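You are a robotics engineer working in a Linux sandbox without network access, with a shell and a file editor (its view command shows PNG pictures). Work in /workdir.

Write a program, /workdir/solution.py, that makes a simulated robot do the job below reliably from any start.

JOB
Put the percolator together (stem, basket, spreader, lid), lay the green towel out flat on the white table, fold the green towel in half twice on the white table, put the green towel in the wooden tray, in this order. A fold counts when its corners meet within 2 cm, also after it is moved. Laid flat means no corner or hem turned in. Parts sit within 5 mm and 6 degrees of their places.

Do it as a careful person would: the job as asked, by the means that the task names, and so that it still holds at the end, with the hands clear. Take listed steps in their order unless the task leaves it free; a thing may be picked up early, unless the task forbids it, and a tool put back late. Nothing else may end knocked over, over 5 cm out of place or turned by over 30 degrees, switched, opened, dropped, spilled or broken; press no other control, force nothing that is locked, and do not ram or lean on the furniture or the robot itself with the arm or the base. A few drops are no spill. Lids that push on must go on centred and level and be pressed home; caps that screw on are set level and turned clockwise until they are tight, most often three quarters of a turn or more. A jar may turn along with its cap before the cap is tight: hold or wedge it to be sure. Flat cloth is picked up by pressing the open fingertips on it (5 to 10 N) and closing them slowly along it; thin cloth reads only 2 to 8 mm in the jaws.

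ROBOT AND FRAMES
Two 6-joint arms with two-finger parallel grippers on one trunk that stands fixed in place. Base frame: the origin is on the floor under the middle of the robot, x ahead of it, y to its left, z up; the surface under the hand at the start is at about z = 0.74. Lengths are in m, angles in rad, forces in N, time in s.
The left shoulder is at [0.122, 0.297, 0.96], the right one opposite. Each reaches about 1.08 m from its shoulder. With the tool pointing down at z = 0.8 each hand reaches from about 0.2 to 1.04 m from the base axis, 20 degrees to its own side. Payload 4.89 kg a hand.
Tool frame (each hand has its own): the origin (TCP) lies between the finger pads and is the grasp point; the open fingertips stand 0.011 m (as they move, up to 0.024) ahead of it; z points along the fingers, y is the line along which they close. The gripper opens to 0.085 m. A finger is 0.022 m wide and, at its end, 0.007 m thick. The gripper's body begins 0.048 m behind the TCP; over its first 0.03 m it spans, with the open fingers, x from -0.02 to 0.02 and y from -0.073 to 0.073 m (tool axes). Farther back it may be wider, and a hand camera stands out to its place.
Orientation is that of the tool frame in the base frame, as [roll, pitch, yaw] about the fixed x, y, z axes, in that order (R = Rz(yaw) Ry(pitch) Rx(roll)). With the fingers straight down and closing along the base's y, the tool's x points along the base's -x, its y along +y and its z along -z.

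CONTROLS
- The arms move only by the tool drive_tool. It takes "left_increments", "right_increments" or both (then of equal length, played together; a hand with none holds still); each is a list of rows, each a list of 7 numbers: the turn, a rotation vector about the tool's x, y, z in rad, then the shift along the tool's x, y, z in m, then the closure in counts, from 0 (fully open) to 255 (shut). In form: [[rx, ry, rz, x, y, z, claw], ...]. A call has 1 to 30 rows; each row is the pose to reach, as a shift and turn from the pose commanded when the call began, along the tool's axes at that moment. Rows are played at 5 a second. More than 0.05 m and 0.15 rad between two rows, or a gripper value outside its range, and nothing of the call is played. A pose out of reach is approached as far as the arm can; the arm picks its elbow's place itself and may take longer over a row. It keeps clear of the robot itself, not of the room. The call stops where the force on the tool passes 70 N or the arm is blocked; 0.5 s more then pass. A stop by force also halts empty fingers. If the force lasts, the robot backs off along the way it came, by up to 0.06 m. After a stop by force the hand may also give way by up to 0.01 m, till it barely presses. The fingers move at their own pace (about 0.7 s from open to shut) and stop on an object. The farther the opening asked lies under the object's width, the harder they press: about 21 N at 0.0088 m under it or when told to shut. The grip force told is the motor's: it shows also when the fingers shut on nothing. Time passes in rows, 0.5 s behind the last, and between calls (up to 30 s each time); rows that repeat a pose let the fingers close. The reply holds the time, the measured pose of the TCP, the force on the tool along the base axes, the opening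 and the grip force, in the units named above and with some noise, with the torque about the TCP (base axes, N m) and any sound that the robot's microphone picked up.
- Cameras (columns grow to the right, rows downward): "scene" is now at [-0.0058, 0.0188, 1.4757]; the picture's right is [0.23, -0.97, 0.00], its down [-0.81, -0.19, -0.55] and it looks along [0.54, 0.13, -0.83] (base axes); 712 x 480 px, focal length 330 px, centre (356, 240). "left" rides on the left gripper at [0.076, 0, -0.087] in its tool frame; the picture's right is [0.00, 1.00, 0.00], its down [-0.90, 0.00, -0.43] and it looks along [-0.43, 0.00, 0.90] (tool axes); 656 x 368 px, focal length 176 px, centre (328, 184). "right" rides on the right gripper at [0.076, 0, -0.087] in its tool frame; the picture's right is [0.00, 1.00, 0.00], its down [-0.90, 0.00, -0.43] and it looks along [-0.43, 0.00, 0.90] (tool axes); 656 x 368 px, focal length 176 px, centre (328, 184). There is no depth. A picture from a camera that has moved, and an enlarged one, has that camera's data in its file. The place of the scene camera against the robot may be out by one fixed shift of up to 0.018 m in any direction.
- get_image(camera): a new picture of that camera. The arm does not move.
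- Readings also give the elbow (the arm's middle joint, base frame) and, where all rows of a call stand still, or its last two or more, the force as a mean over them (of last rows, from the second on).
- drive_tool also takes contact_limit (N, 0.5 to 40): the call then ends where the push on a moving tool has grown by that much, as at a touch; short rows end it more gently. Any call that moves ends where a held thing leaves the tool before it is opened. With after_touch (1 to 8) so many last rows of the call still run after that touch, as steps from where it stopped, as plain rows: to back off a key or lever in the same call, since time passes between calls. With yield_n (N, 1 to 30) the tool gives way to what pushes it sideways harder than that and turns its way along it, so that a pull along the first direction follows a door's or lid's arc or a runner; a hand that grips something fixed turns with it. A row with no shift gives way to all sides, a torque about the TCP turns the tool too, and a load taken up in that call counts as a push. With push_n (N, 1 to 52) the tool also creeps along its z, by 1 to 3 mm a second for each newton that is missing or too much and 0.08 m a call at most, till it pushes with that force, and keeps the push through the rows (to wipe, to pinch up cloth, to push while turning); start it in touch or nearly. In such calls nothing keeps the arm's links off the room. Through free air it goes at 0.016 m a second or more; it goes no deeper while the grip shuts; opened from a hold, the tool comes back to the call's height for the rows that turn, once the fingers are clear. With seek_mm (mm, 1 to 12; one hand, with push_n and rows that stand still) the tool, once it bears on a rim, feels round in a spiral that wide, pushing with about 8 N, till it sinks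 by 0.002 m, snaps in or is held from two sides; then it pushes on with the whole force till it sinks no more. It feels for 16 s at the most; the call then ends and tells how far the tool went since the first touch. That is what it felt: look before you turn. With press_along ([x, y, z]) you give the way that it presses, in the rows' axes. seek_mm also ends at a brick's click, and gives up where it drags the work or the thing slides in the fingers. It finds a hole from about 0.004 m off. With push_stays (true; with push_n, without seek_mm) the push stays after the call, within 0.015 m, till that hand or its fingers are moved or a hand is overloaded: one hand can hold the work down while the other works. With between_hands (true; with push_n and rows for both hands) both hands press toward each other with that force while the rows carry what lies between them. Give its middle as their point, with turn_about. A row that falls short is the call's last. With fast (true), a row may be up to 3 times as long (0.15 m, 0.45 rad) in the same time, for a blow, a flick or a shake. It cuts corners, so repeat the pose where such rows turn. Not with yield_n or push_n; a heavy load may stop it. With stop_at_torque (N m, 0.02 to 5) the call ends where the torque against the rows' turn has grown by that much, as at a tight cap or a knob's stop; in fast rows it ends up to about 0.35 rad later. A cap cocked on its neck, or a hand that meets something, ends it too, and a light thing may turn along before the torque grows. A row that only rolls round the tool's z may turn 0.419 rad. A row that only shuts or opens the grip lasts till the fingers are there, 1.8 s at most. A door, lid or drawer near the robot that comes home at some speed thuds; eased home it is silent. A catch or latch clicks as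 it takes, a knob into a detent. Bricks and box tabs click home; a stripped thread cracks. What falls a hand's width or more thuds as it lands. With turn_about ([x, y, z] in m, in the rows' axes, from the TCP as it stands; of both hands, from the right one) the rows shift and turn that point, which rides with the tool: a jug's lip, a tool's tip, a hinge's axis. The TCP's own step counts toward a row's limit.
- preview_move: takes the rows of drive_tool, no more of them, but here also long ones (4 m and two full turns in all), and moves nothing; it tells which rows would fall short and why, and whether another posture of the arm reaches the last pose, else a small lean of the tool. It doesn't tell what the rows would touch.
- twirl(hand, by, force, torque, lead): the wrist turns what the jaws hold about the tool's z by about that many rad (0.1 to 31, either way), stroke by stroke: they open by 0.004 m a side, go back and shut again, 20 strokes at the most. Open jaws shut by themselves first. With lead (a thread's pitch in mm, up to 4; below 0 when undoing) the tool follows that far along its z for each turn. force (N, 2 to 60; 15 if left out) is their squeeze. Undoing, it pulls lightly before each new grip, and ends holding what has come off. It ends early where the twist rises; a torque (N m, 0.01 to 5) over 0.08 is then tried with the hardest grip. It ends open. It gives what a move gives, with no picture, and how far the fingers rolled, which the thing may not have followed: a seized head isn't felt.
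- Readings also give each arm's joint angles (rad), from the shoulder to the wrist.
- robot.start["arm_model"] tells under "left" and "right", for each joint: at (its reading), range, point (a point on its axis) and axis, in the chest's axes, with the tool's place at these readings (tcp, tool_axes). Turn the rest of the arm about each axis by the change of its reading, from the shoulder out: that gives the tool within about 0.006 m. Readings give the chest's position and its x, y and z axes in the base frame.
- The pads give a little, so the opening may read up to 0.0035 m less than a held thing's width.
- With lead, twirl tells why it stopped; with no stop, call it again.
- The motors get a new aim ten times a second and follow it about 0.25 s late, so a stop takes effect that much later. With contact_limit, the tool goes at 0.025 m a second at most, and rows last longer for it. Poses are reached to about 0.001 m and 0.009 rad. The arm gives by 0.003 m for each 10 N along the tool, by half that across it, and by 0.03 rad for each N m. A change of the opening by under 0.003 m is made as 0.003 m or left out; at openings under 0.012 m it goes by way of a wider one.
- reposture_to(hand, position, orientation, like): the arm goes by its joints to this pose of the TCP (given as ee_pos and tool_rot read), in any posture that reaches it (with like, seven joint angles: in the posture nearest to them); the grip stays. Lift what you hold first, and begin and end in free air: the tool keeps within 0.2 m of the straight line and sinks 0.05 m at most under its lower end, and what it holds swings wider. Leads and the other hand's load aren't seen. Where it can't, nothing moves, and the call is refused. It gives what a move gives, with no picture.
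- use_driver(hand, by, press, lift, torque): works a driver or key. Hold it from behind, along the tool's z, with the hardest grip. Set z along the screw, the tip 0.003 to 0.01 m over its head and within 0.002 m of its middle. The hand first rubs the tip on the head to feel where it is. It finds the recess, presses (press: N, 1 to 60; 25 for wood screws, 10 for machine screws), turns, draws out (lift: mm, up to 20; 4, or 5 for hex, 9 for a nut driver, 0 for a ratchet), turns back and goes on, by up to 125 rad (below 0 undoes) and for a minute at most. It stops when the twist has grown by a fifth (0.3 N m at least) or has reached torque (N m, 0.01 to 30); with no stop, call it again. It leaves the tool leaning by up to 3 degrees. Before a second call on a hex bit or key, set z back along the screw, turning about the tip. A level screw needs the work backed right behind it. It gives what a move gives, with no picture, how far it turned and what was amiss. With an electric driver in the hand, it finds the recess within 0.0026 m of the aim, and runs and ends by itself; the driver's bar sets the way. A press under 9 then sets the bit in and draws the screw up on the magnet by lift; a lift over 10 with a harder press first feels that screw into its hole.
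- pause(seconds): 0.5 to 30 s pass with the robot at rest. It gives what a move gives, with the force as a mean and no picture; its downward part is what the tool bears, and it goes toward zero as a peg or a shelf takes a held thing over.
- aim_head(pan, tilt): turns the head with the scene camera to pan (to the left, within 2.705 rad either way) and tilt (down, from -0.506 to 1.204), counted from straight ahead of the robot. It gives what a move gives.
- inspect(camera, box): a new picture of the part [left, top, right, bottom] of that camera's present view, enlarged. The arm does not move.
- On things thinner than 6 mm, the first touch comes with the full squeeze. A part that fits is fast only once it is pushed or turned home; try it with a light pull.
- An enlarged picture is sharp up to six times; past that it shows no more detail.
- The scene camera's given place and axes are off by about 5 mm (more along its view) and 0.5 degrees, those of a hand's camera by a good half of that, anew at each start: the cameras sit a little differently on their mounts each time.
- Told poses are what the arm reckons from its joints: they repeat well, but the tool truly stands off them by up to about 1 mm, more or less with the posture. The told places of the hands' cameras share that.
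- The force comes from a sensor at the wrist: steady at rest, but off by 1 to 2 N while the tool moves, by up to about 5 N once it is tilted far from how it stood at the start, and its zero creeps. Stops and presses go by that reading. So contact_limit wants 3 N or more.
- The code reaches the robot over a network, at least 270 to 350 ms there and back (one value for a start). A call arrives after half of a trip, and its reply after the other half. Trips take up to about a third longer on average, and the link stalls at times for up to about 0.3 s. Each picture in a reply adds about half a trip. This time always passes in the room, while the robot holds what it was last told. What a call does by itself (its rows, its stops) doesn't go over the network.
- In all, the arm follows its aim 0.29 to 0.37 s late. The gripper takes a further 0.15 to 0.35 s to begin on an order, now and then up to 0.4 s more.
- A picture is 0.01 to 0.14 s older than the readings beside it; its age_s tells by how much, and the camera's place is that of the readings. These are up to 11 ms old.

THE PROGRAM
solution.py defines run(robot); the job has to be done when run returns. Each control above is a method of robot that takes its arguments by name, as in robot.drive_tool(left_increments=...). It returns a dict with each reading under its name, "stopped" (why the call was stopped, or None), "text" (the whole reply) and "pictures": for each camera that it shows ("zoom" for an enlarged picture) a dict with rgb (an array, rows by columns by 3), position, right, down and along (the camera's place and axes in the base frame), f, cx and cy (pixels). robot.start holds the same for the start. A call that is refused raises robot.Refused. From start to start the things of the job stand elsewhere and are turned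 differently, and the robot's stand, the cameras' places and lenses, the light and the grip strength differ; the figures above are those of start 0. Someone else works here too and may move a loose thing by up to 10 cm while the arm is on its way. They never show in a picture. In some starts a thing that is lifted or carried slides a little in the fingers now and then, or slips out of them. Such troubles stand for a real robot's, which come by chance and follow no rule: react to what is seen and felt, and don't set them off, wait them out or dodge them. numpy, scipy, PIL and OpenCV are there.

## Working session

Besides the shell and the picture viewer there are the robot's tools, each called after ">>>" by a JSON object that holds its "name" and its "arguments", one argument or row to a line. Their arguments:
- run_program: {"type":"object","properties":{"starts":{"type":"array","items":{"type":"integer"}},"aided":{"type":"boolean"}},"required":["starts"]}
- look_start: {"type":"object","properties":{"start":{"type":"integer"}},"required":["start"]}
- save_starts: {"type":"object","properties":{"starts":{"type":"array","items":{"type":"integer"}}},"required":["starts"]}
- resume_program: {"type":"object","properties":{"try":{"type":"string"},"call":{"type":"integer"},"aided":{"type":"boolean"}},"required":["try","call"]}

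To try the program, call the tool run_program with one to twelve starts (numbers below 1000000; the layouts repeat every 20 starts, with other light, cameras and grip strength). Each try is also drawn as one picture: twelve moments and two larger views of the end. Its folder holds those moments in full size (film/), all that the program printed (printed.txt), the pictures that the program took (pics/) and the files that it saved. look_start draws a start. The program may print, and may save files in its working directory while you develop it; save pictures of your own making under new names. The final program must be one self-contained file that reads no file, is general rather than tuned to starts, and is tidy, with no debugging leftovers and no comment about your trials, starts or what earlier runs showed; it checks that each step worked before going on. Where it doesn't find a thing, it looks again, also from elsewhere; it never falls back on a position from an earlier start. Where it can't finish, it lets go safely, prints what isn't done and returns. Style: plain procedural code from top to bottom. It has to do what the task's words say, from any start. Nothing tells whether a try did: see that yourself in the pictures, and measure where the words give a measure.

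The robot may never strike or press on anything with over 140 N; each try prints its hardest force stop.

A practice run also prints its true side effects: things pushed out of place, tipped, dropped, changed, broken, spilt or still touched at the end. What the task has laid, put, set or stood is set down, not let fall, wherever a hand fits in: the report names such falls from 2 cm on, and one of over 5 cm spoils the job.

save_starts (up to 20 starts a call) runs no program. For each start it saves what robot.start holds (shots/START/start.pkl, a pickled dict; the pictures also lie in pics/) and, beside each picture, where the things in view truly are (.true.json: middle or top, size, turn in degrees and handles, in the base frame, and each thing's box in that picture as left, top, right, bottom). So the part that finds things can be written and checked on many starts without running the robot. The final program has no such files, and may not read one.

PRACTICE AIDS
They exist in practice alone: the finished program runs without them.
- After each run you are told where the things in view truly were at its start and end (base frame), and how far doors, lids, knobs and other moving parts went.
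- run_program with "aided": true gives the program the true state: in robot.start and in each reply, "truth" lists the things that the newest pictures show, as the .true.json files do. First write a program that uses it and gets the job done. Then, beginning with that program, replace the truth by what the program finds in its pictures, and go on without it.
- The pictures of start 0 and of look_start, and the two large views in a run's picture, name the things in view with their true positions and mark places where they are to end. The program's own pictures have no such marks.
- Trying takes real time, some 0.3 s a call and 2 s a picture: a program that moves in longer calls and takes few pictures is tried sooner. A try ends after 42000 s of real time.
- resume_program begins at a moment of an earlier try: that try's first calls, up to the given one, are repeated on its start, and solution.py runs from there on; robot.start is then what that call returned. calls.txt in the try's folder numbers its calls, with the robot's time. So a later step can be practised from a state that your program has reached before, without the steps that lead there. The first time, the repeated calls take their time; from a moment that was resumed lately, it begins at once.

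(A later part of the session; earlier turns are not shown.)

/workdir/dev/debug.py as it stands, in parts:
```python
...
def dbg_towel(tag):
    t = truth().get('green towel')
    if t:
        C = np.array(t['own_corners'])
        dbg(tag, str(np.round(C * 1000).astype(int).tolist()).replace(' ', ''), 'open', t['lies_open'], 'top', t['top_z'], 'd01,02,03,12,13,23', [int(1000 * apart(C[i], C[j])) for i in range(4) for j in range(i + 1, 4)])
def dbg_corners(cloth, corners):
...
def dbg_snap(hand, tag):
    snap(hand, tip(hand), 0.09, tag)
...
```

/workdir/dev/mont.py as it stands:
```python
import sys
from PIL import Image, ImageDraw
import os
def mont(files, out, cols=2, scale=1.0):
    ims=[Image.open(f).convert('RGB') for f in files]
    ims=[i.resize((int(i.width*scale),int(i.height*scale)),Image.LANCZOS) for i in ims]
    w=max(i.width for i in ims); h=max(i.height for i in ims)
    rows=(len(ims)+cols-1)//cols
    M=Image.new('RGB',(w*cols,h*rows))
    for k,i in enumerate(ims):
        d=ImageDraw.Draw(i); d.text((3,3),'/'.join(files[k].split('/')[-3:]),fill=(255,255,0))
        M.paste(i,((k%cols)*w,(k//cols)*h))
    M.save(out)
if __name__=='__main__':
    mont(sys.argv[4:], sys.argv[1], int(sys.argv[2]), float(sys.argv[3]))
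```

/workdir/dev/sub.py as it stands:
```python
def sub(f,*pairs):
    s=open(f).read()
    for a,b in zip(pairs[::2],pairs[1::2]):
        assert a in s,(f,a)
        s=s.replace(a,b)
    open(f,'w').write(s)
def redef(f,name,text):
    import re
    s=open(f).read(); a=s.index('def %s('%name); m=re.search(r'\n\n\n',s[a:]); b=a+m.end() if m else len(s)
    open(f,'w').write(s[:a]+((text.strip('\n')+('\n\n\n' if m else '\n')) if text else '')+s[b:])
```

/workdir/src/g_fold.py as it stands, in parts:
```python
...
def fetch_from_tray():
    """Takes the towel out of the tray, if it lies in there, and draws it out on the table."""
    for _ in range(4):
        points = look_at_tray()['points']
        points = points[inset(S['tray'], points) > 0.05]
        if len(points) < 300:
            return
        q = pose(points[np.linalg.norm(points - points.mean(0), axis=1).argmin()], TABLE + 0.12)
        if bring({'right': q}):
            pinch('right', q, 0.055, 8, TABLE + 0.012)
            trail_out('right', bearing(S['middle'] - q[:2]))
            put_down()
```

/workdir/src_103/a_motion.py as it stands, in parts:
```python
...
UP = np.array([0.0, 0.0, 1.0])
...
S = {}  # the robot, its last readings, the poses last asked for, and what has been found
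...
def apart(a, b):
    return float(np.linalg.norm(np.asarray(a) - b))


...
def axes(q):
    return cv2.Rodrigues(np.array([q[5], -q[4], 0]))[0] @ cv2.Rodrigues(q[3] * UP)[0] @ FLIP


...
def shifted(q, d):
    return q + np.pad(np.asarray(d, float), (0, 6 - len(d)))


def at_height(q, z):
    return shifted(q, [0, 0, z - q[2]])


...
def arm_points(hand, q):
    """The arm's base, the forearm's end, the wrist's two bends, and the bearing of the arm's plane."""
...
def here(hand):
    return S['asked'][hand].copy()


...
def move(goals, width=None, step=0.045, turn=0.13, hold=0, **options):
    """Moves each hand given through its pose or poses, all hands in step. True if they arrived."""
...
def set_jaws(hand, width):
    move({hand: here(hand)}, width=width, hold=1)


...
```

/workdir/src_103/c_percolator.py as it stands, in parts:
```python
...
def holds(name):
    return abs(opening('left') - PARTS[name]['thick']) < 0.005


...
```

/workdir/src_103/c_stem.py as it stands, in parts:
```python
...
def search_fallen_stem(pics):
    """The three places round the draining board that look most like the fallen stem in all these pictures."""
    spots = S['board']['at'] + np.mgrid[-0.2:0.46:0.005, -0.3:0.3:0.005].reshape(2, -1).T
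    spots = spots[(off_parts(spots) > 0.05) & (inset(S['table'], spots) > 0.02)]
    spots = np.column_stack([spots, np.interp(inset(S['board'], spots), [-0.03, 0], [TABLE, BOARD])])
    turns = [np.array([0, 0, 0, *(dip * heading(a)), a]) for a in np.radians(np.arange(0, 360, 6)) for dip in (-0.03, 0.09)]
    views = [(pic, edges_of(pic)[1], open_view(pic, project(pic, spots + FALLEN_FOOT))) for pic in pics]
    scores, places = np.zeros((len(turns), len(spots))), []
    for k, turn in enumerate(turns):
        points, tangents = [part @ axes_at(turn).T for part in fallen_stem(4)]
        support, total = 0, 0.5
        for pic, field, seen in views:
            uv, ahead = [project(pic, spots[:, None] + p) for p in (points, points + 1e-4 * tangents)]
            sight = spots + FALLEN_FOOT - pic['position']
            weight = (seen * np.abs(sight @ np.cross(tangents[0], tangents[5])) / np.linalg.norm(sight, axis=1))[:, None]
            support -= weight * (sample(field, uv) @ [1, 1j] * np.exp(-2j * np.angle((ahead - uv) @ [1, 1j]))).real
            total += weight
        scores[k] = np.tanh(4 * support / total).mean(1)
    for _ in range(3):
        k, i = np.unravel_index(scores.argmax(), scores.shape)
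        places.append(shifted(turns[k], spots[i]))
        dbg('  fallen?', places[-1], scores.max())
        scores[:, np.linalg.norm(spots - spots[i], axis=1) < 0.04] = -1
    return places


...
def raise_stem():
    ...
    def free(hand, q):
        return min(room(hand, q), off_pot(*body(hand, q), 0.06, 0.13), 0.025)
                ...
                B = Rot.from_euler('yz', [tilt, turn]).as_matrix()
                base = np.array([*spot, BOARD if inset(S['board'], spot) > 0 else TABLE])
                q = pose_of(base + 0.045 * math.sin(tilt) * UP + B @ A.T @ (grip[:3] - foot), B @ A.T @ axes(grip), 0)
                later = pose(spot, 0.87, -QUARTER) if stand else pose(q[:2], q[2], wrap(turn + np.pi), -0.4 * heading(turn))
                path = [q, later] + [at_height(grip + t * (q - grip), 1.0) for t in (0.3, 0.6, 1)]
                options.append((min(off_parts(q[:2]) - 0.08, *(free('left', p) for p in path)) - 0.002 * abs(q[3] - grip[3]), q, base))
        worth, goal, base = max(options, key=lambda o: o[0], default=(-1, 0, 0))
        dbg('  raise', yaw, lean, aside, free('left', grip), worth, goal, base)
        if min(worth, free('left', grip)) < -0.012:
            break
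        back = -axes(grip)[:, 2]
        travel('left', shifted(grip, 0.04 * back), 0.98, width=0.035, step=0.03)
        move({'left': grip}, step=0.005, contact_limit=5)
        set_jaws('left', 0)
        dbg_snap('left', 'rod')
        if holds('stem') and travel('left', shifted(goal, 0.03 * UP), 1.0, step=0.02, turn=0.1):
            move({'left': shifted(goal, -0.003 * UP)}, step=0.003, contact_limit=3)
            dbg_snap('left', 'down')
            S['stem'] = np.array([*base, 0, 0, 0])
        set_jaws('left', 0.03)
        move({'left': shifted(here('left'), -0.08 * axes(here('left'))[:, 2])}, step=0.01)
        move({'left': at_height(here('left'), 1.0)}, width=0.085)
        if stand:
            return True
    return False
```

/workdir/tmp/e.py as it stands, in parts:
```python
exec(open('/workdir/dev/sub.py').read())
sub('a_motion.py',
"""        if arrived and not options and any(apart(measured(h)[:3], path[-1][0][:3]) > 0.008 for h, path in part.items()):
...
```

```bash
cd /workdir; for s in 230 231 232; do echo == $s; grep -v stopped runs/105_start$s/log.txt | awk '$1>=345' | grep -E "LOOK|pinched|taut [0-9]|laid|truth" | sed -E 's/\[\[.*\]\]//; s/d01,02,03,12,13,23//; s/\[[^]]*\]//g' | awk '{ $2=""; print }' | cut -c1-80 | head -75 | paste -sd'|' | fold -w 3000; done
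```

```text
== 230
351  truth open 0.260 top 0.760 (6 10 12 13 12 9)|364  truth open 0.260 top 0.760 (5 10 12 13 12 10)|370  pinched (left 0.0020 40)|371  peek29 pinched open 0.230 top 0.770 (6 11 11 13 13 10)|373  pinched (left 0.0020 39) (right 0.0040 40)|386  truth open 0.260 top 0.761 (10 11 11 12 13 8)|394  pinched (right 0.0052 6)|400  peek34 laid open 0.340 top 0.776 (13 103 124 98 123 43)|412  LOOK 0 #108 spread 0.313|412  truth open 0.340 top 0.781 (15 103 123 97 122 43)|418  pinched (right 0.0108 40)|425  peek36 laid open 0.310 top 0.779 (53 170 253 202 294 103)|427  truth open 0.310 top 0.779 (53 170 253 202 294 103)|432  pinched (left 0.0023 40)|436  taut 0.337 (2.300 -0.900 -0.900) (-1.300 0.500 -0.300) 0.0023 0.0029|441  peek40 laid open 0.300 top 0.813 (23 212 274 214 281 88)|446  truth open 0.310 top 0.802 (21 212 273 211 277 84)|451  pinched (right 0.0040 40)|455  taut 0.191 (1.600 -1.000 -0.300) (-2.300 0.900 -0.200) 0.0023 0.0040|461  peek44 laid open 0.480 top 0.770 (21 219 272 240 293 93)|467  LOOK 1 #112 spread 0.472|467  truth open 0.510 top 0.769 (57 224 276 280 331 93)|473  pinched (right 0.0023 12)|480  peek46 laid open 0.330 top 0.783 (324 466 222 160 110 244)|482  truth open 0.330 top 0.783 (324 466 222 160 110 244)|487  pinched (left 0.0023 39)|491  taut 0.499 (1.900 -1.200 -0.900) (-2.500 0.800 -0.500) 0.0023 0.0023|496  peek50 laid open 0.490 top 0.816 (396 491 221 194 265 431)|501  truth open 0.550 top 0.801 (412 499 236 195 265 428)|506  pinched (left 0.0023 39)|510  taut 0.221 (-0.900 -0.500 -1.900) (-0.600 0.900 0.000) 0.0023 0.0023|516  peek54 laid open 0.640 top 0.765 (392 460 91 209 355 388)|522  LOOK 2 #116 spread 0.648|522  truth open 0.690 top 0.765 (424 496 91 185 388 430)|528  pinched (right 0.0023 40)|535  peek56 laid open 0.620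 top 0.768 (300 489 154 202 172 341)|537  truth open 0.620 top 0.768 (300 489 154 202 172 341)|542  pinched (left 0.0023 40)|546  taut 0.498 (0.800 -1.500 -1.300) (-2.200 1.400 -0.400) 0.0023 0.0023|551  peek60 laid open 0.490 top 0.805 (374 498 247 215 184 384)|556  truth open 0.520 top 0.806 (363 481 234 209 181 372)|561  pinched (right 0.0023 40)|565  taut 0.262 (1.800 -0.800 -0.500) (-2.100 0.100 -0.700) 0.0023 0.0023|571  peek64 laid open 0.570 top 0.772 (410 462 123 281 287 363)|577  LOOK 3 #120 spread 0.555|577  truth open 0.590 top 0.769 (441 473 122 276 319 375)|583  pinched (right 0.0023 40)|590  peek66 laid open 0.410 top 0.784 (290 479 268 188 77 229)|592  truth open 0.410 top 0.784 (290 479 268 188 77 229)|597  pinched (left 0.0023 40)|601  taut 0.491 (2.600 -1.100 -1.300) (-3.000 1.400 0.000) 0.0023 0.0023|606  peek70 laid open 0.450 top 0.806 (402 513 223 239 195 376)|611  truth open 0.500 top 0.804 (391 502 220 237 192 374)|616  pinched (left 0.0023 40)|620  taut 0.255 (-0.600 -0.200 -1.600) (-0.600 0.200 0.000) 0.0023 0.0023|626  peek74 laid open 0.690 top 0.766 (309 486 256 280 388 392)|632  LOOK 4 #124 spread 0.642|632  truth open 0.690 top 0.765 (304 489 253 279 391 411)|638  pi
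nched (right 0.0029 15)|645  peek76 laid open 0.300 top 0.783 (254 465 180 222 113 290)|647  truth open 0.300 top 0.783 (254 466 180 222 113 291)|652  pinched (left 0.0065 23)|656  taut 0.472 (2.100 -0.800 -0.700) (-2.800 1.400 0.000) 0.0029 0.0029|661  peek80 laid open 0.490 top 0.814 (370 483 222 259 178 387)
== 231
351  truth open 0.520 top 0.749 (5 301 294 296 289 7)|360  truth open 0.510 top 0.748 (4 301 294 297 290 7)|367  pinched (left 0.0068 4)|368  peek30 pinched open 0.490 top 0.759 (5 304 297 299 292 7)|370  pinched (left 0.0037 31) (right 0.0019 31)|381  truth open 0.510 top 0.764 (5 302 294 297 289 8)|384  pinched (left 0.0025 31) (right 0.0025 31)|388  truth open 0.320 top 0.883 (7 220 213 215 208 7)|397  truth open 0.260 top 0.762 (13 7 10 15 9 7)|404  truth open 0.260 top 0.762 (13 6 9 15 9 7)|417  truth open 0.260 top 0.762 (13 7 11 15 9 7)|423  LOOK 0 #104 spread 0.232|423  truth open 0.260 top 0.762 (13 7 11 15 9 7)|429  pinched (right 0.0068 20)|436  peek37 laid open 0.240 top 0.783 (53 75 5 73 55 81)|438  truth open 0.240 top 0.783 (53 75 5 73 55 81)|444  LOOK 1 #107 spread 0.232|444  truth open 0.250 top 0.770 (56 75 5 75 58 80)|450  pinched (right 0.0037 31)|457  peek39 laid open 0.250 top 0.791 (41 106 13 99 54 106)|459  truth open 0.250 top 0.791 (42 106 13 99 55 106)|465  LOOK 2 #110 spread 0.239|465  truth open 0.260 top 0.778 (42 107 15 99 55 104)|471  pinched (right 0.0028 7)|478  peek41 laid open 0.420 top 0.769 (305 423 118 117 261 370)|480  truth open 0.420 top 0.769 (305 423 118 117 261 370)|485  pinched (left 0.0081 12)|489  taut 0.428 (2.300 -1.400 0.300) (-1.600 2.100 0.500) 0.0037 0.0025|494  peek45 laid open 0.460 top 0.809 (351 422 190 96 286 380)|500  truth open 0.500 top 0.809 (336 406 196 95 280 374)|505  pinched (right 0.0028 9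)|509  taut 0.235 (1.400 0.200 0.300) (-0.600 0.800 0.600) 0.0031 0.0028|515  peek49 laid open 0.850 top 0.764 (401 479 235 296 477 398)|521  LOOK 3 #114 spread 0.835|530  pinched (left 0.0028 4)|535  pinched (left 0.0028 5) (right 0.0019 31)|543  pinched (left 0.0019 31) (right 0.0019 31)|562  LOOK 4 #120 spread 0.935|582  LOOK 5 #126 spread 0.945|594  LOOK 6 #128 spread 0.935|603  pinched (right 0.0037 4)|608  pinched (left 0.0015 31) (right 0.0025 31)|616  pinched (left 0.0015 31) (right 0.0019 31)|620  truth open 0.620 top 0.944 (336 444 288 282 435 334)|627  truth open 0.500 top 0.754 (10 294 291 291 288 3)|637  truth open 0.510 top 0.753 (10 293 290 291 288 3)|646  truth open 0.490 top 0.753 (11 294 291 292 289 3)|654  pinched (left 0.0053 8)|655  peek62 pinched open 0.490 top 0.756 (11 297 294 294 291 3)|657  pinched (left 0.0053 7) (right 0.0019 31)|668  truth open 0.510 top 0.766 (9 295 292 292 289 3)|671  pinched (left 0.0028 31) (right 0.0025 31)|675  truth open 0.310 top 0.884 (7 211 209 211 209 3)|685  truth open 0.260 top 0.759 (9 5 7 10 11 2)|692  truth open 0.260 top 0.759 (17 7 6 10 12 3)|706  truth open 0.260 top 0.760 (18 6 6 12 12 2)|712  pinched (left 0.0037 8)|713  peek68 pinched open 0.240 top 0.773 (16 6 5 12 13 3)|715  pinched (left 0.0028 6) (right 0.0040 31)
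== 232
350  LOOK 0 #91 spread 0.244|350  truth open 0.270 top 0.762 (9 12 23 6 18 17)|356  pinched (right 0.0027 40)|363  peek30 laid open 0.220 top 0.777 (39 71 52 34 30 53)|365  truth open 0.220 top 0.777 (39 71 52 34 30 53)|372  LOOK 1 #94 spread 0.200|372  truth open 0.220 top 0.780 (39 71 52 35 30 52)|378  pinched (right 0.0051 26)|385  peek32 laid open 0.250 top 0.783 (20 13 157 19 142 146)|387  truth open 0.250 top 0.783 (20 13 157 19 142 146)|394  LOOK 2 #97 spread 0.235|394  truth open 0.250 top 0.777 (20 14 158 19 142 146)|400  pinched (right 0.0048 12)|407  peek34 laid open 0.230 top 0.782 (45 38 114 27 88 77)|409  truth open 0.230 top 0.782 (45 38 114 27 88 77)|415  LOOK 3 #100 spread 0.229|415  truth open 0.240 top 0.782 (49 39 116 30 89 78)|421  pinched (right 0.0036 40)|428  peek36 laid open 0.320 top 0.776 (112 225 190 161 166 73)|430  truth open 0.320 top 0.776 (112 225 190 161 166 73)|435  pinched (left 0.0024 41)|439  taut 0.357 (0.400 -1.800 -0.400) (-1.900 2.300 0.200) 0.0024 0.0027|444  peek40 laid open 0.260 top 0.809 (160 330 263 197 168 93)|449  truth open 0.280 top 0.805 (157 324 260 192 163 91)|454  pinched (right 0.0045 13)|458  taut 0.444 (-0.300 -1.200 -0.400) (-0.200 1.700 -0.600) 0.0024 0.0036|463  peek44 laid open 0.280 top 0.808 (328 451 251 190 159 208)|468  truth open 0.310 top 0.808 (321 445 248 193 157 201)|473  pinched (left 0.0024 41)|477  taut 0.308 (-1.300 -1.600 -0.300) (0.200 1.000 -0.400) 0.0024 0.0036|482  peek48 laid open 0.460 top 0.813 (301 400 169 193 177 233)|487  truth open 0.470 top 0.806 (301 397 164 193 177 233)|492  pinched (right 0.0048 4)|496  taut 0.359 (1.100 -2.000 -0.400) (-1.300 2.600 -0.700) 0.0024 0.0024|501  peek52 laid open 0.430 top 0.807 (272 110 285 223 436 230)|513  LOOK 4 #108 spread 0.422|513  truth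 open 0.460 top 0.780 (264 107 285 209 408 226)|519  pinched (right 0.0024 40)|526  peek54 laid open 0.550 top 0.771 (272 192 263 134 430 420)|528  truth open 0.550 top 0.771 (272 192 263 134 430 420)|533  pinched (left 0.0045 25)|537  taut 0.456 (0.800 -1.400 -0.600) (-1.900 1.700 -0.400) 0.0045 0.0024|542  peek58 laid open 0.470 top 0.809 (329 248 238 120 440 417)|547  truth open 0.520 top 0.805 (334 266 242 119 398 403)|552  pinched (right 0.0024 38)|556  taut 0.376 (0.300 -1.600 -0.100) (-1.300 1.800 0.200) 0.0036 0.0024|561  peek62 laid open 0.350 top 0.807 (339 263 199 112 323 211)|566  truth open 0.360 top 0.807 (334 264 199 105 311 207)|571  pinched (left 0.0024 41)|575  taut 0.513 (-1.000 -2.200 -0.700) (0.400 2.300 0.300) 0.0024 0.0024|581  peek66 laid open 0.400 top 0.807 (377 524 219 212 191 387)|586  truth open 0.460 top 0.805 (357 498 190 209 195 382)|591  pinched (right 0.0045 6)|595  taut 0.237 (1.700 -0.800 -0.800) (-2.500 0.900 0.200) 0.0024 0.0024|601  peek70 laid open 0.810 top 0.768 (405 494 292 237 463 396)|607  LOOK 5 #114 spread 0.797|616  pinched (left 0.0024 40)|621  pinched (left 0.0024 41) (right 0.0015 41)|629  pinched (left 0.0015 41) (right 0.0015 41)|647  
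LOOK 6 #120 spread 0.926
```

```bash
cd /workdir; R=runs/105_start230; python3 dev/mont.py tmp/a.png 4 0.5 $R/peek5[0234]_* $R/peek6[0234]_* $R/peek7[0234]_*; grep -v stopped $R/log.txt | awk '$1>=496 && $1<=632' | grep -E "corners #|next|lay |peek(52|62|72|54|64|74)|near hem" | cut -c1-220
```

```text
501 1196/2874   corners #114 0.92 c1:5 0.91 c3:6 0.73 c2:187 0.71 c0:221 0.71 c0:127 0.56 c2:112
501 1196/2874   next {'worth': 1.2371958440096944, 'hand': 'left', 'pose': array([ 0.6092, -0.0263,  0.7693,  0.5276,  0.    ,  0.    ]), 'point': -0.22333119390439216, 'score': 1.1238356375306031}
511 1219/2959     peek52 taut [[442,165,741],[704,202,925],[546,52,917],[673,295,752]] open 0.270 top 0.955 d01,02,03,12,13,23 (322 233 265 218 198 320)
511 1219/2959   lay 0.235 end [0.925 0.08 ] way 0.000 margin 0.031
516 1234/3017     peek54 laid [[535,235,741],[924,184,741],[915,-25,741],[570,152,755]] open 0.640 top 0.765 d01,02,03,12,13,23 (392 460 91 209 355 388)
522 1245/3038   near hem 0.556 [0.5178 0.0356] [0.5386 0.2906]
522 1245/3039   corners #116 0.85 c0:1 0.81 c1:21 0.74 c3:106 0.70 c2:7 0.50 c3:101 0.50 c2:43
529 1266/3068   lay 2.167 end [ 0.925 -0.22 ] way 5.236 margin 0.035
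537 1294/3171   corners #117 0.96 c2:2 0.71 c1:124 0.67 c1:90 0.63 c1:104 0.50 c2:14
537 1294/3171   next {'worth': 1.069945692692762, 'hand': 'left', 'pose': array([0.7472, 0.2007, 0.7693, 0.9702, 0.    , 0.    ]), 'point': 1.754959960452403, 'score': 0.9593506194617588}
547 1316/3251   lay 0.068 end [0.475 0.08 ] way 3.142 margin 0.033
556 1337/3318   corners #118 0.92 c1:6 0.88 c3:17 0.73 c0:133 0.68 c2:160 0.67 c2:110 0.63 c0:188
556 1337/3318   next {'worth': 1.2260381577991055, 'hand': 'right', 'pose': array([ 0.6043,  0.1646,  0.7693, -0.7145,  0.    ,  0.    ]), 'point': 0.07137202968295821, 'score': 1.124517077820396}
566 1359/3385     peek62 taut [[469,-40,741],[720,11,927],[546,231,923],[734,11,772]] open 0.250 top 0.955 d01,02,03,12,13,23 (316 335 271 280 155 326)
566 1359/3385   lay 0.233 end [0.925 0.08 ] way 0.000 margin 0.037
571 1374/3449     peek64 laid [[526,-16,746],[934,-59,743],[922,222,741],[649,-18,743]] open 0.570 top 0.772 d01,02,03,12,13,23 (410 462 123 281 287 363)
577 1382/3465   near hem 0.433 [ 0.5118 -0.055 ] [0.5688 0.1841]
577 1382/3465   corners #120 0.92 c0:3 0.77 c2:4 0.74 c1:4 0.69 c2:39 0.50 c0:1 0.50 c1:1
584 1403/3501   lay 0.280 end [ 0.925 -0.14 ] way -0.785 margin 0.030
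592 1428/3589   corners #121 0.91 c3:8 0.86 c2:1 0.76 c1:120 0.76 c1:135 0.64 c1:132 0.60 c2:53
592 1428/3589   next {'worth': 0.9800004826495221, 'hand': 'left', 'pose': array([0.5992, 0.1437, 0.7693, 0.7118, 0.    , 0.    ]), 'point': 3.1001755411802683, 'score': 0.8642369215791887}
602 1450/3672   lay 0.090 end [0.5  0.08] way 3.142 margin 0.026
611 1474/3774   corners #122 0.90 c1:6 0.90 c3:19 0.60 c2:105 0.58 c0:78 0.57 c2:36 0.56 c2:221
611 1474/3774   next {'worth': 1.210474133543756, 'hand': 'left', 'pose': array([ 0.6361, -0.006 ,  0.7693,  0.6311,  0.    ,  0.    ]), 'point': -0.13510215663849726, 'score': 1.0999445898599682}
621 1496/3861     peek72 taut [[532,9,927],[721,225,749],[467,224,741],[710,219,926]] open 0.200 top 0.956 d01,02,03,12,13,23 (337 291 275 254 177 305)
621 1496/3861   lay 0.234 end [0.925 0.08 ] way 0.000 margin 0.036
626 1510/3925     peek74 laid [[921,-58,742],[612,-35,741],[532,234,742],[923,198,741]] open 0.690 top 0.766 d01,02,03,12,13,23 (309 486 256 280 388 392)
632 1519/3945   near hem 0.656 [ 0.5808 -0.0384] [0.5361 0.2259]
632 1519/3945   corners #124 0.95 c2:1 0.93 c1:5 0.77 c3:21 0.73 c0:5 0.50 c2:16 0.50 c0:6
```

View /workdir/tmp/a.png

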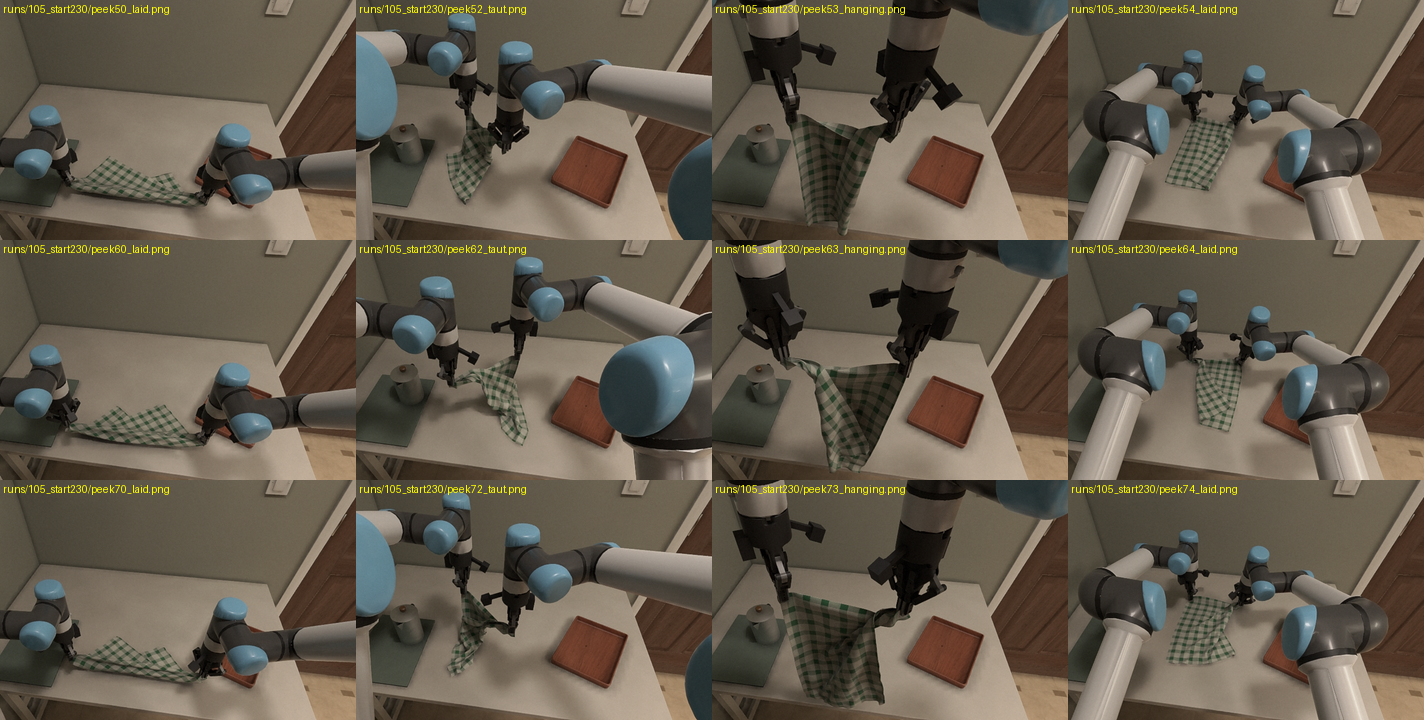

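```bash
cd /workdir; cut -c1-230 runs/105_start239/log.txt | awk '$1>=85' | head -50; sed -n '/^def holds/,$p' src/c_percolator.py
```

```text
 87  157/182   fallen? [0.6585 0.4645 0.749  0.0278 0.0856 1.2566] 0.676
 87  157/182   fallen? [ 0.7185  0.6045  0.74   -0.0094 -0.0895  4.6077] 0.612
 87  157/182   fallen? [ 0.7035  0.5145  0.7475 -0.0895  0.0094  3.0369] 0.609
 89  190/199   fallen #40 [0.6576 0.4687 0.7943] [0.684  0.5418 0.76  ] 0.712
 91  192/201   fallen #41 [0.657  0.4686 0.7904] [0.6839 0.5423 0.7576] 0.803
 91  192/203   raise -1.919 -0.250 0.250 0.004 0.023 [ 0.8346  0.3396  0.77   -2.7391  0.2042  0.3572] [0.7635 0.3145 0.74  ]
 95  205/211     peek01 rod [[568,231,741],[503,134,741],[671,44,741],[637,223,741]] open 0.310 top 0.806 d01,02,03,12,13,23 (116 213 69 190 160 182)
 98  218/224   stopped: stopped in row 11 (left hand): the force on the tool changed by as much as was asked; the commanded pose now lies on the row's line, as far along as t (0.005 0.004 (-1.000 0.200 1.600))
 99  218/224     peek02 down [[568,231,741],[503,134,741],[671,44,741],[637,223,741]] open 0.310 top 0.806 d01,02,03,12,13,23 (116 213 69 190 160 182)
116  247/280   fallen? [ 0.7585  0.3295  0.74   -0.0285 -0.0093  0.3142] 0.823
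116  247/280   fallen? [ 0.6935  0.4295  0.749   0.0298 -0.0031  3.0369] 0.585
116  247/280   fallen? [ 0.6535  0.1945  0.74   -0.     -0.09    4.7124] 0.547
118  280/301   fallen #51 [0.7554 0.3318 0.782 ] [0.8328 0.354  0.7549] 0.742
120  282/303   fallen #52 [0.7557 0.3316 0.7824] [0.8331 0.3539 0.7552] 0.697
120  282/304   raise -2.862 0.350 0.250 0.025 0.023 [ 0.7694  0.3184  0.8379 -1.7346  0.1789  1.2856] [0.7635 0.3145 0.74  ]
121  290/309   stopped: short left hand out of reach, approached as far as the arm can: row 20 (row 20: joint 3 at its end (1 is at the shoulder); short by 0.002 m and 0.07 r (0.174 0.562 (0.000 -0.500 -0.100))
125  303/319     peek03 rod [[568,231,741],[503,134,741],[671,44,741],[637,223,741]] open 0.310 top 0.806 d01,02,03,12,13,23 (116 213 69 190 160 182)
126  306/322   stopped: short left hand out of reach, approached as far as the arm can: row 11 (row 11: joint 3 at its end (1 is at the shoulder); short by 0.02 m and 0.0 rad (0.084 1.142 (-0.500 -0.500 -0.600))
128  309/325   stopped: short left hand out of reach, approached as far as the arm can: row 1 (row 1: joint 3 at its end (1 is at the shoulder); short by 0.008 m and 0.0 rad) (0.079 0.002 (-0.600 -0.800 -0.900))
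129  311/326   stopped: short left hand out of reach, approached as far as the arm can: row 1 (row 1: joint 3 at its end (1 is at the shoulder); short by 0.026 m and 0.0 rad) (0.026 0.008 (-0.300 0.000 -0.200))
131  315/330   seen stem #54 [0.7444 0.3186 0.7467 0.0178 0.0577] 0.136 err [-146.5  -72.8   45.6] tilt 3.5/109
133  318/332   seen stem #55 [0.7422 0.3125 0.741  0.1638 0.0378] 0.170 err [-139.8  -80.2   39.2] tilt 9.5/109
147  340/352   overview basket [0.4745 0.4615] 1.090
147  340/352   overview spreader [0.3645 0.4655] 0.999
147  340/352   overview lid [0.3685 0.3015] 0.765
147  340/352   overview stem [0.6585 0.4795] 0.379
149  347/357   seen stem #63 [ 0.6605  0.4758  0.7513 -0.0505 -0.032 ] 0.295 err [-234.6   78.8   50.2] tilt 3.4/109
151  350/360   seen stem #64 [ 0.6588  0.4762  0.7466 -0.0857 -0.1121] 0.227 err [-238.5   74.3   45. ] tilt 8.0/109
165  371/415   fallen? [ 0.8335  0.3845  0.74   -0.0298 -0.0031  0.1047] 0.717
165  371/415   fallen? [ 0.6935  0.4395  0.749  -0.09    0.      3.1416] 0.567
165  371/415   fallen? [ 0.6935  0.3295  0.749  -0.0895  0.0094  3.0369] 0.554
167  404/437   fallen #72 [0.8324 0.3846 0.7828] [0.9118 0.3972 0.7553] 0.773
169  407/439   fallen #73 [0.8323 0.3844 0.7828] [0.9117 0.397  0.7551] 0.735
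169  407/440   raise 0.158 0.150 0 0.025 0.022 [0.7635 0.3358 0.8404 1.5708 0.     1.3015] [0.7635 0.3145 0.74  ]
170  411/443   stopped: short left hand out of reach, approached as far as the arm can: row 3 (row 3: joint 3 at its end (1 is at the shoulder); short by 0.012 m and 0.087 ra (0.171 0.071 (0.900 -0.200 -0.200))
174  424/453     peek04 rod [[568,231,741],[503,134,741],[671,44,741],[637,223,741]] open 0.310 top 0.806 d01,02,03,12,13,23 (116 213 69 190 160 182)
175  428/457   stopped: short left hand out of reach, approached as far as the arm can: row 10 (row 10: joint 3 at its end (1 is at the shoulder); short by 0.008 m and 0.0 ra (0.153 1.267 (0.700 -0.300 -0.400))
177  431/459   stopped: short left hand out of reach, approached as far as the arm can: row 2 (row 2: joint 3 at its end (1 is at the shoulder); short by 0.011 m and 0.0 rad) (0.071 0.009 (0.500 0.100 -1.000))
178  433/461   stopped: short left hand out of reach, approached as far as the arm can: row 1 (row 1: joint 3 at its end (1 is at the shoulder); short by 0.025 m and 0.0 rad) (0.026 0.016 (0.500 -0.100 0.200))
180  437/465   seen stem #75 [ 0.6621  0.4754  0.756  -0.0968 -0.1874] 0.273 err [-303.7   55.    53.7] tilt 11.9/109
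182  440/468   seen stem #76 [ 0.6612  0.477   0.74   -0.0398 -0.2434] 0.261 err [-301.2   53.3   37.2] tilt 13.9/109
183  444/470 END (put the percolator together lay the towel flat fold the towel twice put the towel in the tray)
183  444/470 real time 471
def holds(name):
    return abs(opening('left') - PARTS[name]['thick']) < 0.005


def let_go(name, up=UP):
    set_jaws('left', PARTS[name]['thick'] + 0.014)
    move({'left': shifted(here('left'), (PARTS[name]['deep'] + 0.025) * up)}, step=0.02)
    S['over'] = OVER_POT
    move({'left': at_height(here('left'), max(here('left')[2], OVER_POT))}, width=0.085)


def pick_up(name):
    """Takes hold of a part and lifts it a little. Gives its place in the hand, or None."""
    part, place, grip = PARTS[name], S[name], choose_grip(name)
    S['grip'] = grip
    up = axes_at(place)[:, 2] if name == 'basket' else UP
    travel('left', shifted(grip, (part['deep'] + 0.02) * up), OVER_POT + 0.01, step=0.035)
    radius, height = part['rings'][0]
    again, share = find_shape(shape_of(name), picture('left', point_on(place, height), radius + 0.015), [place], (0.005, 0), [0.01, 0.01])
    dbg_part('  before the grip', name, again, share)
    if share > 0.3 and apart(again[:2], place[:2]) < 0.003:
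        set_jaws('left', part['thick'] + 0.02)
        if move({'left': grip}, step=0.005, contact_limit=5) or apart(here('left')[:3], grip[:3]) < 0.003:
            set_jaws('left', 0)
            q = measured('left')
            if holds(name) and move({'left': shifted(here('left'), 0.02 * up)}, step=0.01) and holds(name):
                S['over'] = max(OVER_POT, point_on(S['pot'], 0.16)[2] + q[2] - place[2])
                return carried(place, q, measured('left'))
    let_go(name, up)
    return None


def put_in(name, held, offset):
    """Brings the held part over the pot, looks at both, and lowers it onto its seat.
    Gives whether it got there, and where the part now is."""
    part, q = PARTS[name], measured('left')
    hover = PARTS['pot']['top'] + 0.025 - part['seat']
    for _ in range(5):
        travel('left', carrying_to(q, held, shifted(seat_of(name, hover), 0.015 * heading(q[3]))), S['over'], step=0.03)
        held, q = carried(held, q, measured('left')), measured('left')
        if not holds(name):
            break
        pic = picture('left', (point_on(held, part['rings'][0][1]) + point_on(S['pot'], 0.13)) / 2, 0.075)
        pivot, hinge = point_on(held, part['top'] - part['deep'] / 2), axes(q)[:, 1]
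        seen, share = find_shape(shape_of(name), pic, [tipped(held, pivot, a * hinge) for a in np.arange(-3, 4) * 0.1], (0.008, 0.008), LOOSE)
        pot, pot_share = find_shape(shape_of('pot'), pic, [S['pot']], (0.004, 0), [0.01, 0.01])
        dbg('  in hand #%d' % S['n'], seen - held, share, 'pot', pot[:2] - S['pot'][:2], pot_share)
        if share < 0.3:
            break
        held, slid = seen, apart(seen[:3], held[:3]) > 0.004 or apart(seen[3:], held[3:]) > 0.06
        if pot_share < 0.2 or apart(pot[:2], S['pot'][:2]) > 0.002:
            find_part('pot')
            continue
        if slid:
            continue
        aims = [carrying_to(q, held, shifted(seat_of(name, raised), offset)) for raised in (hover - 0.017, hover - 0.037, 0.005, -0.006)]
        move({'left': aims[0]}, step=0.01)
        if name in ('spreader', 'lid') or (move({'left': aims[1]}, step=0.002, contact_limit=3) and move({'left': aims[2]}, step=0.005, contact_limit=3)):
            move({'left': aims[3]}, step=0.002, contact_limit=4)
        if name != 'stem' and here('left')[2] > aims[2][2] - 0.002:
            play({'left': [(here('left'), 0)] * 3}, push_n=10, seek_mm=3, press_along=[float(v) for v in -axes(here('left'))[2]])
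        elif name == 'lid':
            move({'left': shifted(here('left'), -0.006 * UP)}, step=0.001, contact_limit=10)
        held, q = carried(held, q, measured('left')), measured('left')
        dbg('  lowered to', held[:3] - seat_of(name)[:3], S['last']['left_force'])
        if held[2] - seat_of(name)[2] < 0.003:
            return True, held
    return False, held


def put_back(name, held):
    """Sets a held part down where it was taken from."""
    goal = carrying_to(S['grip'], carried(held, measured('left'), S['grip']), S[name])
    travel('left', shifted(goal, 0.03 * UP), S['over'], step=0.03)
    move({'left': shifted(goal, -0.005 * UP)}, step=0.003, contact_limit=4)


def fit_in(name, offset):
    """Puts one part on its seat, and gives how far beside the pot's axis it then sits."""
    later = ORDER[ORDER.index(name) + 1:]
    crooked = None
    for _ in range(6):
        if crooked is None:
            find_part(name, later)
        else:
            S[name], crooked = crooked, None
        held = pick_up(name)
        if held is None:
            continue
        home, held = put_in(name, held, offset)
        if not home and holds(name):
            put_back(name, held)
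        let_go(name)
        sits = seated(name) if home else None
        if sits is None:
            find_part('pot')
            sits = seated(name)
        if sits is not None:
            return sits
        if home and name != 'stem':
            crooked = locate(name, seat_of(name, 0.02), rise=0.025)
    raise Unfinished(f'the {name} is not on its seat')


def assemble():
    S['over'] = OVER_POT
    views = [((0.04, 0.0), 0.95, -QUARTER), ((-0.07, 0.0), 0.96, 0), ((0.0, -0.11), 1.06, 0), ((0.0, -0.07), 0.96, QUARTER),
             ((0.08, 0.0), 1.02, 2 * QUARTER), ((0.0, 0.09), 1.0, 2 * QUARTER)]
    for tries in range(3):
        overview(['pot', *ORDER], wide=tries > 0)
        S['pot'][2] = BOARD if inset(S['board'], S['pot'][:2]) > 0 else TABLE
        pot = calibrate('left', shape_of('pot'), S['pot'], 0.075, views)
        if pot is not None:
            break
    else:
        raise Unfinished('the pot was not found')
    S['pot'], offset = pot * [1, 1, 1, 0, 0, 0], np.zeros(3)
    find_furniture()
    for name in ORDER:
        offset = fit_in(name, offset * (name != 'lid'))
        dbg('DONE', name)
    S['assembled'] = True
```

```bash
cd /workdir/src && python3 - <<'EOF'
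exec(open('/workdir/dev/sub.py').read())
redef('a_motion.py','travel','''def lifted(hand, q, z):
    """This pose raised to this height, or as far as the arm reaches."""
    poses = (at_height(q, height) for height in np.arange(z, q[2], -0.01))
    return next((p for p in poses if apart(*arm_points(hand, p)[:2]) < 0.805), q)


def travel(hand, q, over, **options):
    """Goes to a pose by way of this height. True if the hand arrived."""
    return move({hand: [lifted(hand, p, over) for p in np.linspace(here(hand), q, 4)] + [q]}, **options)
''')
sub('c_stem.py','''        back = -axes(grip)[:, 2]
        travel('left', shifted(grip, 0.04 * back), 0.98, width=0.035, step=0.03)
        move({'left': grip}, step=0.005, contact_limit=5)
        set_jaws('left', 0)
        dbg_snap('left', 'rod')
        if holds('stem') and travel('left', shifted(goal, 0.03 * UP), 1.0, step=0.02, turn=0.1):
            move({'left': shifted(goal, -0.003 * UP)}, step=0.003, contact_limit=3)
            dbg_snap('left', 'down')
            S['stem'] = np.array([*base, 0, 0, 0])
        set_jaws('left', 0.03)
        move({'left': shifted(here('left'), -0.08 * axes(here('left'))[:, 2])}, step=0.01)
        move({'left': at_height(here('left'), 1.0)}, width=0.085)
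        if stand:
            return True
''','''        move({'left': grip}, step=0.005, contact_limit=5)
        set_jaws('left', 0)
        dbg_snap('left', 'rod')
        for q in (goal, grip):
            if holds('stem') and travel('left', shifted(q, 0.03 * UP), 1.0, step=0.02, turn=0.1):
                move({'left': shifted(q, -0.003 * UP)}, step=0.003, contact_limit=3)
                dbg_snap('left', 'down')
                break
            stand = False
        set_jaws('left', 0.03)
        move({'left': shifted(here('left'), -0.08 * axes(here('left'))[:, 2])}, step=0.01)
        move({'left': lifted('left', here('left'), 1.0)}, width=0.085)
        if stand:
            S['stem'] = np.array([*base, 0, 0, 0])
            return True
''','''        if min(worth, free('left', grip)) < -0.012:
''','''        if min(worth, free('left', grip)) < -0.012 or not travel('left', shifted(grip, -0.04 * axes(grip)[:, 2]), 0.98, width=0.035, step=0.03):
''','''    for _ in range(3):
        lying =''','''    for _ in range(4):
        lying =''')
EOF
sed -n '1,/^def holds/p' c_percolator.py; grep -n "def camera_over" -A12 b_seeing.py
```

```text
# ---------------------------------------------------------------- the percolator
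# rings: the circular edges. top: the height of the rod, tube, hub or knob that the part is held by; thick: its
# diameter; deep: how far the fingers reach down it; lean: how far they may lean; seat: its base over the pot's.

PARTS = {
    'pot': {'rings': [(0.0508, 0.13), (0.047, 0.13)], 'top': 0.13},
    'stem': {'rings': [(0.0451, 0.0024)], 'top': 0.124, 'thick': 0.007, 'deep': 0.03, 'lean': 0.55, 'seat': 0.004},
    'basket': {'rings': [(0.0409, 0.04), (0.0379, 0.04), (0.0074, 0.04), (0.0044, 0.04)],
               'top': 0.04, 'thick': 0.015, 'deep': 0.018, 'lean': 0.35, 'seat': 0.064},
    'spreader': {'rings': [(0.0427, 0.0027), (0.0085, 0.016), (0.0042, 0.016)],
                 'top': 0.016, 'thick': 0.017, 'deep': 0.0105, 'lean': 0.25, 'seat': 0.104},
    'lid': {'rings': [(0.0517, 0.008), (0.0125, 0.0314)], 'top': 0.037, 'thick': 0.026, 'deep': 0.014, 'lean': 0.35, 'seat': 0.123},
}
ORDER = ('stem', 'basket', 'spreader', 'lid')
ROD_RINGS = [(0.009, 0.0616), (0.004, 0.122), (0.0026, 0.124)]
LOOSE = [0.01, 0.01, 0.01, 0.1, 0.1]
OVER_POT = 0.95


def shape_of(name):
    return circles(*PARTS[name]['rings'])


def point_on(place, height):
    return place[:3] + height * axes_at(place)[:, 2]


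def seat_of(name, raised=0.0):
    return np.array([*point_on(S['pot'], PARTS[name]['seat'] + raised), *S['pot'][3:]])


def tipped(place, pivot, turn):
    """A place turned about a point by a rotation vector."""
    R = Rot.from_rotvec(turn).as_matrix()
    z = R @ axes_at(place)[:, 2]
    return np.array([*(pivot + R @ (place[:3] - pivot)), z[0] / z[2], z[1] / z[2], 0])


def carried(place, q0, q1):
    """Where a held part goes as the hand goes from one pose to another."""
    return shifted(tipped(place, q0[:3], Rot.from_matrix(axes(q1) @ axes(q0).T).as_rotvec()), q1[:3] - q0[:3])


def carrying_to(q, place, goal):
    """The pose that brings a part, held at pose q, from its place to another."""
    a, b = axes_at(place)[:, 2], axes_at(goal)[:, 2]
    R = Rot.from_rotvec(unit(np.cross(a, b)) * math.acos(min(1, a @ b))).as_matrix()
    return pose_of(goal[:3] + R @ (q[:3] - place[:3]), R @ axes(q), q[3])


def part_scores(name, pics, middle, size):
    """For every cell round a point, how much it looks like this part standing there."""
    rings = PARTS[name]['rings']
    score = shape_scores(mosaic(pics, middle, size, 0.002, BOARD + rings[0][1]), circles(rings[0]))
    maps = mosaic(pics, middle, size, 0.002, BOARD + (0.016 if name == 'stem' else rings[-1][1]))
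    hole, knob = [cv2.dilate(np.clip(m, 0, 1), np.ones((5, 5))) for m in (maps['holes'] / 0.4, -maps['tint'] / 0.25)]
    mark = {'pot': score, 'stem': 1 - np.maximum(hole, knob), 'basket': hole, 'spreader': hole, 'lid': knob}[name]
    return score * (0.6 + 0.6 * mark) * (inset(S['table'], maps['xy']) > 0), maps['xy']


def overview(names, wide=False):
    """Looks over the draining board, or more widely round it, and notes these parts' rough places."""
    pics, middle, scores = [], S['board']['at'], {}
    for offset in ((-0.1, -0.09), (-0.1, 0.08), (0.12, 0.08), (0.12, -0.09)) + wide * ((0.3, 0.0), (0.2, -0.27), (-0.05, -0.27)):
        travel('left', camera_over('left', middle + offset, 1.08, -QUARTER), 1.08)
        pics.append(picture('left', np.append(middle + offset - [0, 0.02], BOARD), 0.18))
    for name in names:
        scores[name], xy = part_scores(name, pics, middle, (1.0, 1.0) if wide else (0.7, 0.6))
    free = np.ones(xy.shape[:2]) if 'pot' in names else np.linalg.norm(xy - S['pot'][:2], axis=2) > 0.06
    while scores:
        name = max(scores, key=lambda n: (scores[n] * free).max())
        score = scores.pop(name) * free
        S[name] = np.array([*xy.reshape(-1, 2)[score.argmax()], BOARD, 0, 0, 0])
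        free = free * (np.linalg.norm(xy - S[name][:2], axis=2) > 0.06)
        dbg('  overview', name, S[name][:2], score.max())


def look_aslant(point, radius, side):
    """A picture of a point from above and a little from the robot's side (-1) or the far side (1)."""
    z = max(S['over'], point[2] + 0.06)
    travel('left', camera_over('left', point[:2] + [0.38 * side * (z + 0.087 - point[2]), 0], z, -QUARTER), z)
    return picture('left', point, radius)


def locate(name, guess, rise=0.005):
    """The exact place of a part that stands near a guess, once two views agree on it; else None."""
    (radius, height), last = PARTS[name]['rings'][0], None
    for tries, side in enumerate((1, -1, 0.7, -0.7)):
        centre = point_on(guess, height)
        guesses = [guess] + [tipped(guess, centre, 0.17 * np.append(heading(k * QUARTER), 0)) for k in range(4)]
        place, share = find_shape(shape_of(name), look_aslant(centre, radius + 0.035, side), guesses, (0.022, rise), LOOSE)
        dbg_part('  seen', name, place, share)
        if share < 0.45:
            if tries and last is None:
                break
        elif last is not None and max(apart(point_on(place, height), point_on(last, height)) / 0.0015, apart(place[3:], last[3:]) / 0.03) < tries + 1:
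            return (place + last) / 2
        else:
            guess = last = place
    return None


def find_part(name, others=()):
    """Finds a part where it last was, or else anywhere near the draining board."""
    for tries in range(5):
        if tries and not (name == 'stem' and tries % 2 == 0 and raise_stem()):
            overview([name, *others], wide=tries > 1)
        place = locate(name, S[name])
        if place is not None:
            if np.hypot(*place[3:5]) < 0.035:
                place = np.array([*point_on(place, PARTS[name]['rings'][0][1])[:2], place[2], 0, 0, 0])
            S[name] = place
            return
    raise Unfinished(f'the {name} was not found standing on the table')


def seated(name):
    """How far beside the pot's axis a part sits, if it does sit on its seat; else None."""
    rings = ROD_RINGS if name == 'stem' else PARTS[name]['rings']
    for side in (1, -1):
        pic = look_aslant(point_on(S['pot'], 0.125), 0.07, side * 0.7)
        pot, pot_share = find_shape(shape_of('pot'), pic, [S['pot']], (0.004, 0), [0.01, 0.01])
        place, share = find_shape(circles(*rings), pic, [seat_of(name)], (0.004, 0.003 * (name != 'stem')), [0.003] * 2 + [0.003, 0.03, 0.03] * (name != 'stem'))
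        hub_share = find_shape(circles(*rings[-2 + (name == 'lid'):]), pic, [place], (0, 0), [0.0005] * 2)[1]
        offset = place[:3] - seat_of(name)[:3] - (pot - S['pot'])[:3] * (name != 'lid')
        dbg_part('  seated', name, place, share)
        dbg('    offset', offset, 'hub', hub_share, 'pot', pot[:2] - S['pot'][:2], pot_share)
        if share > 0.5 and hub_share > 0.35 and (name == 'lid' or pot_share > 0.45) and np.linalg.norm(offset) < 0.004 and apart(place[3:5], S['pot'][3:5]) < 0.07:
            return offset * [1, 1, 0]
    return None


def grip_pose(name, place, yaw, lean):
    """The pose that holds a part by its top, the jaws closing square to its axis and leaning about that line."""
    part = PARTS[name]
    R = axes_at(place) @ axes(pose((0, 0), 0, yaw)) @ Rot.from_euler('y', lean).as_matrix()
    deep = part['deep'] - 0.011 * abs(math.sin(lean))
    return pose_of(point_on(place, part['top'] - deep / 2) + (deep / 2 - fingertips(part['thick'])) * R[:, 2], R, yaw)


def choose_grip(name):
    """The most upright grip on a part that leaves the arm room and keeps the hand off the pot."""
    def cost(yaw, lean):
        q = grip_pose(name, S[name], yaw, lean)
        crowded = max(0, 0.025 - off_pot(*body('left', q), 0.06, 0.13)) * (apart(S[name][:2], S['pot'][:2]) > 0.04)
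        return 40 * max(0, 0.022 - room('left', q)) + 20 * crowded + abs(lean) + 0.03 * abs(yaw + QUARTER)
    leans = np.linspace(-1, 1, 11) * PARTS[name]['lean']
    yaw, lean = min(((yaw, lean) for yaw in np.radians(np.arange(-135, 181, 15)) for lean in leans), key=lambda g: cost(*g))
    dbg('  grip', name, yaw, lean, cost(yaw, lean), room('left', grip_pose(name, S[name], yaw, lean)))
    return grip_pose(name, S[name], yaw, lean)


def holds(name):
34:def camera_over(hand, xy, z, yaw, free=room):
35-    """The pose that puts the hand's camera over a point, or as near to that as the arm has room for."""
36-    return within_reach(hand, pose(np.asarray(xy) + 0.076 * heading(yaw), z, yaw), free)
37-
38-
39-def sample(image, uv):
40-    uv = np.asarray(uv - 0.5, np.float32)
41-    return cv2.remap(image, uv[..., 0], uv[..., 1], cv2.INTER_LINEAR)
42-
43-
44-def open_view(pic, uv):
45-    """Which of these points lie in the picture and clear of the hand's own open fingers."""
46-    h, w = pic['rgb'].shape[:2]
```

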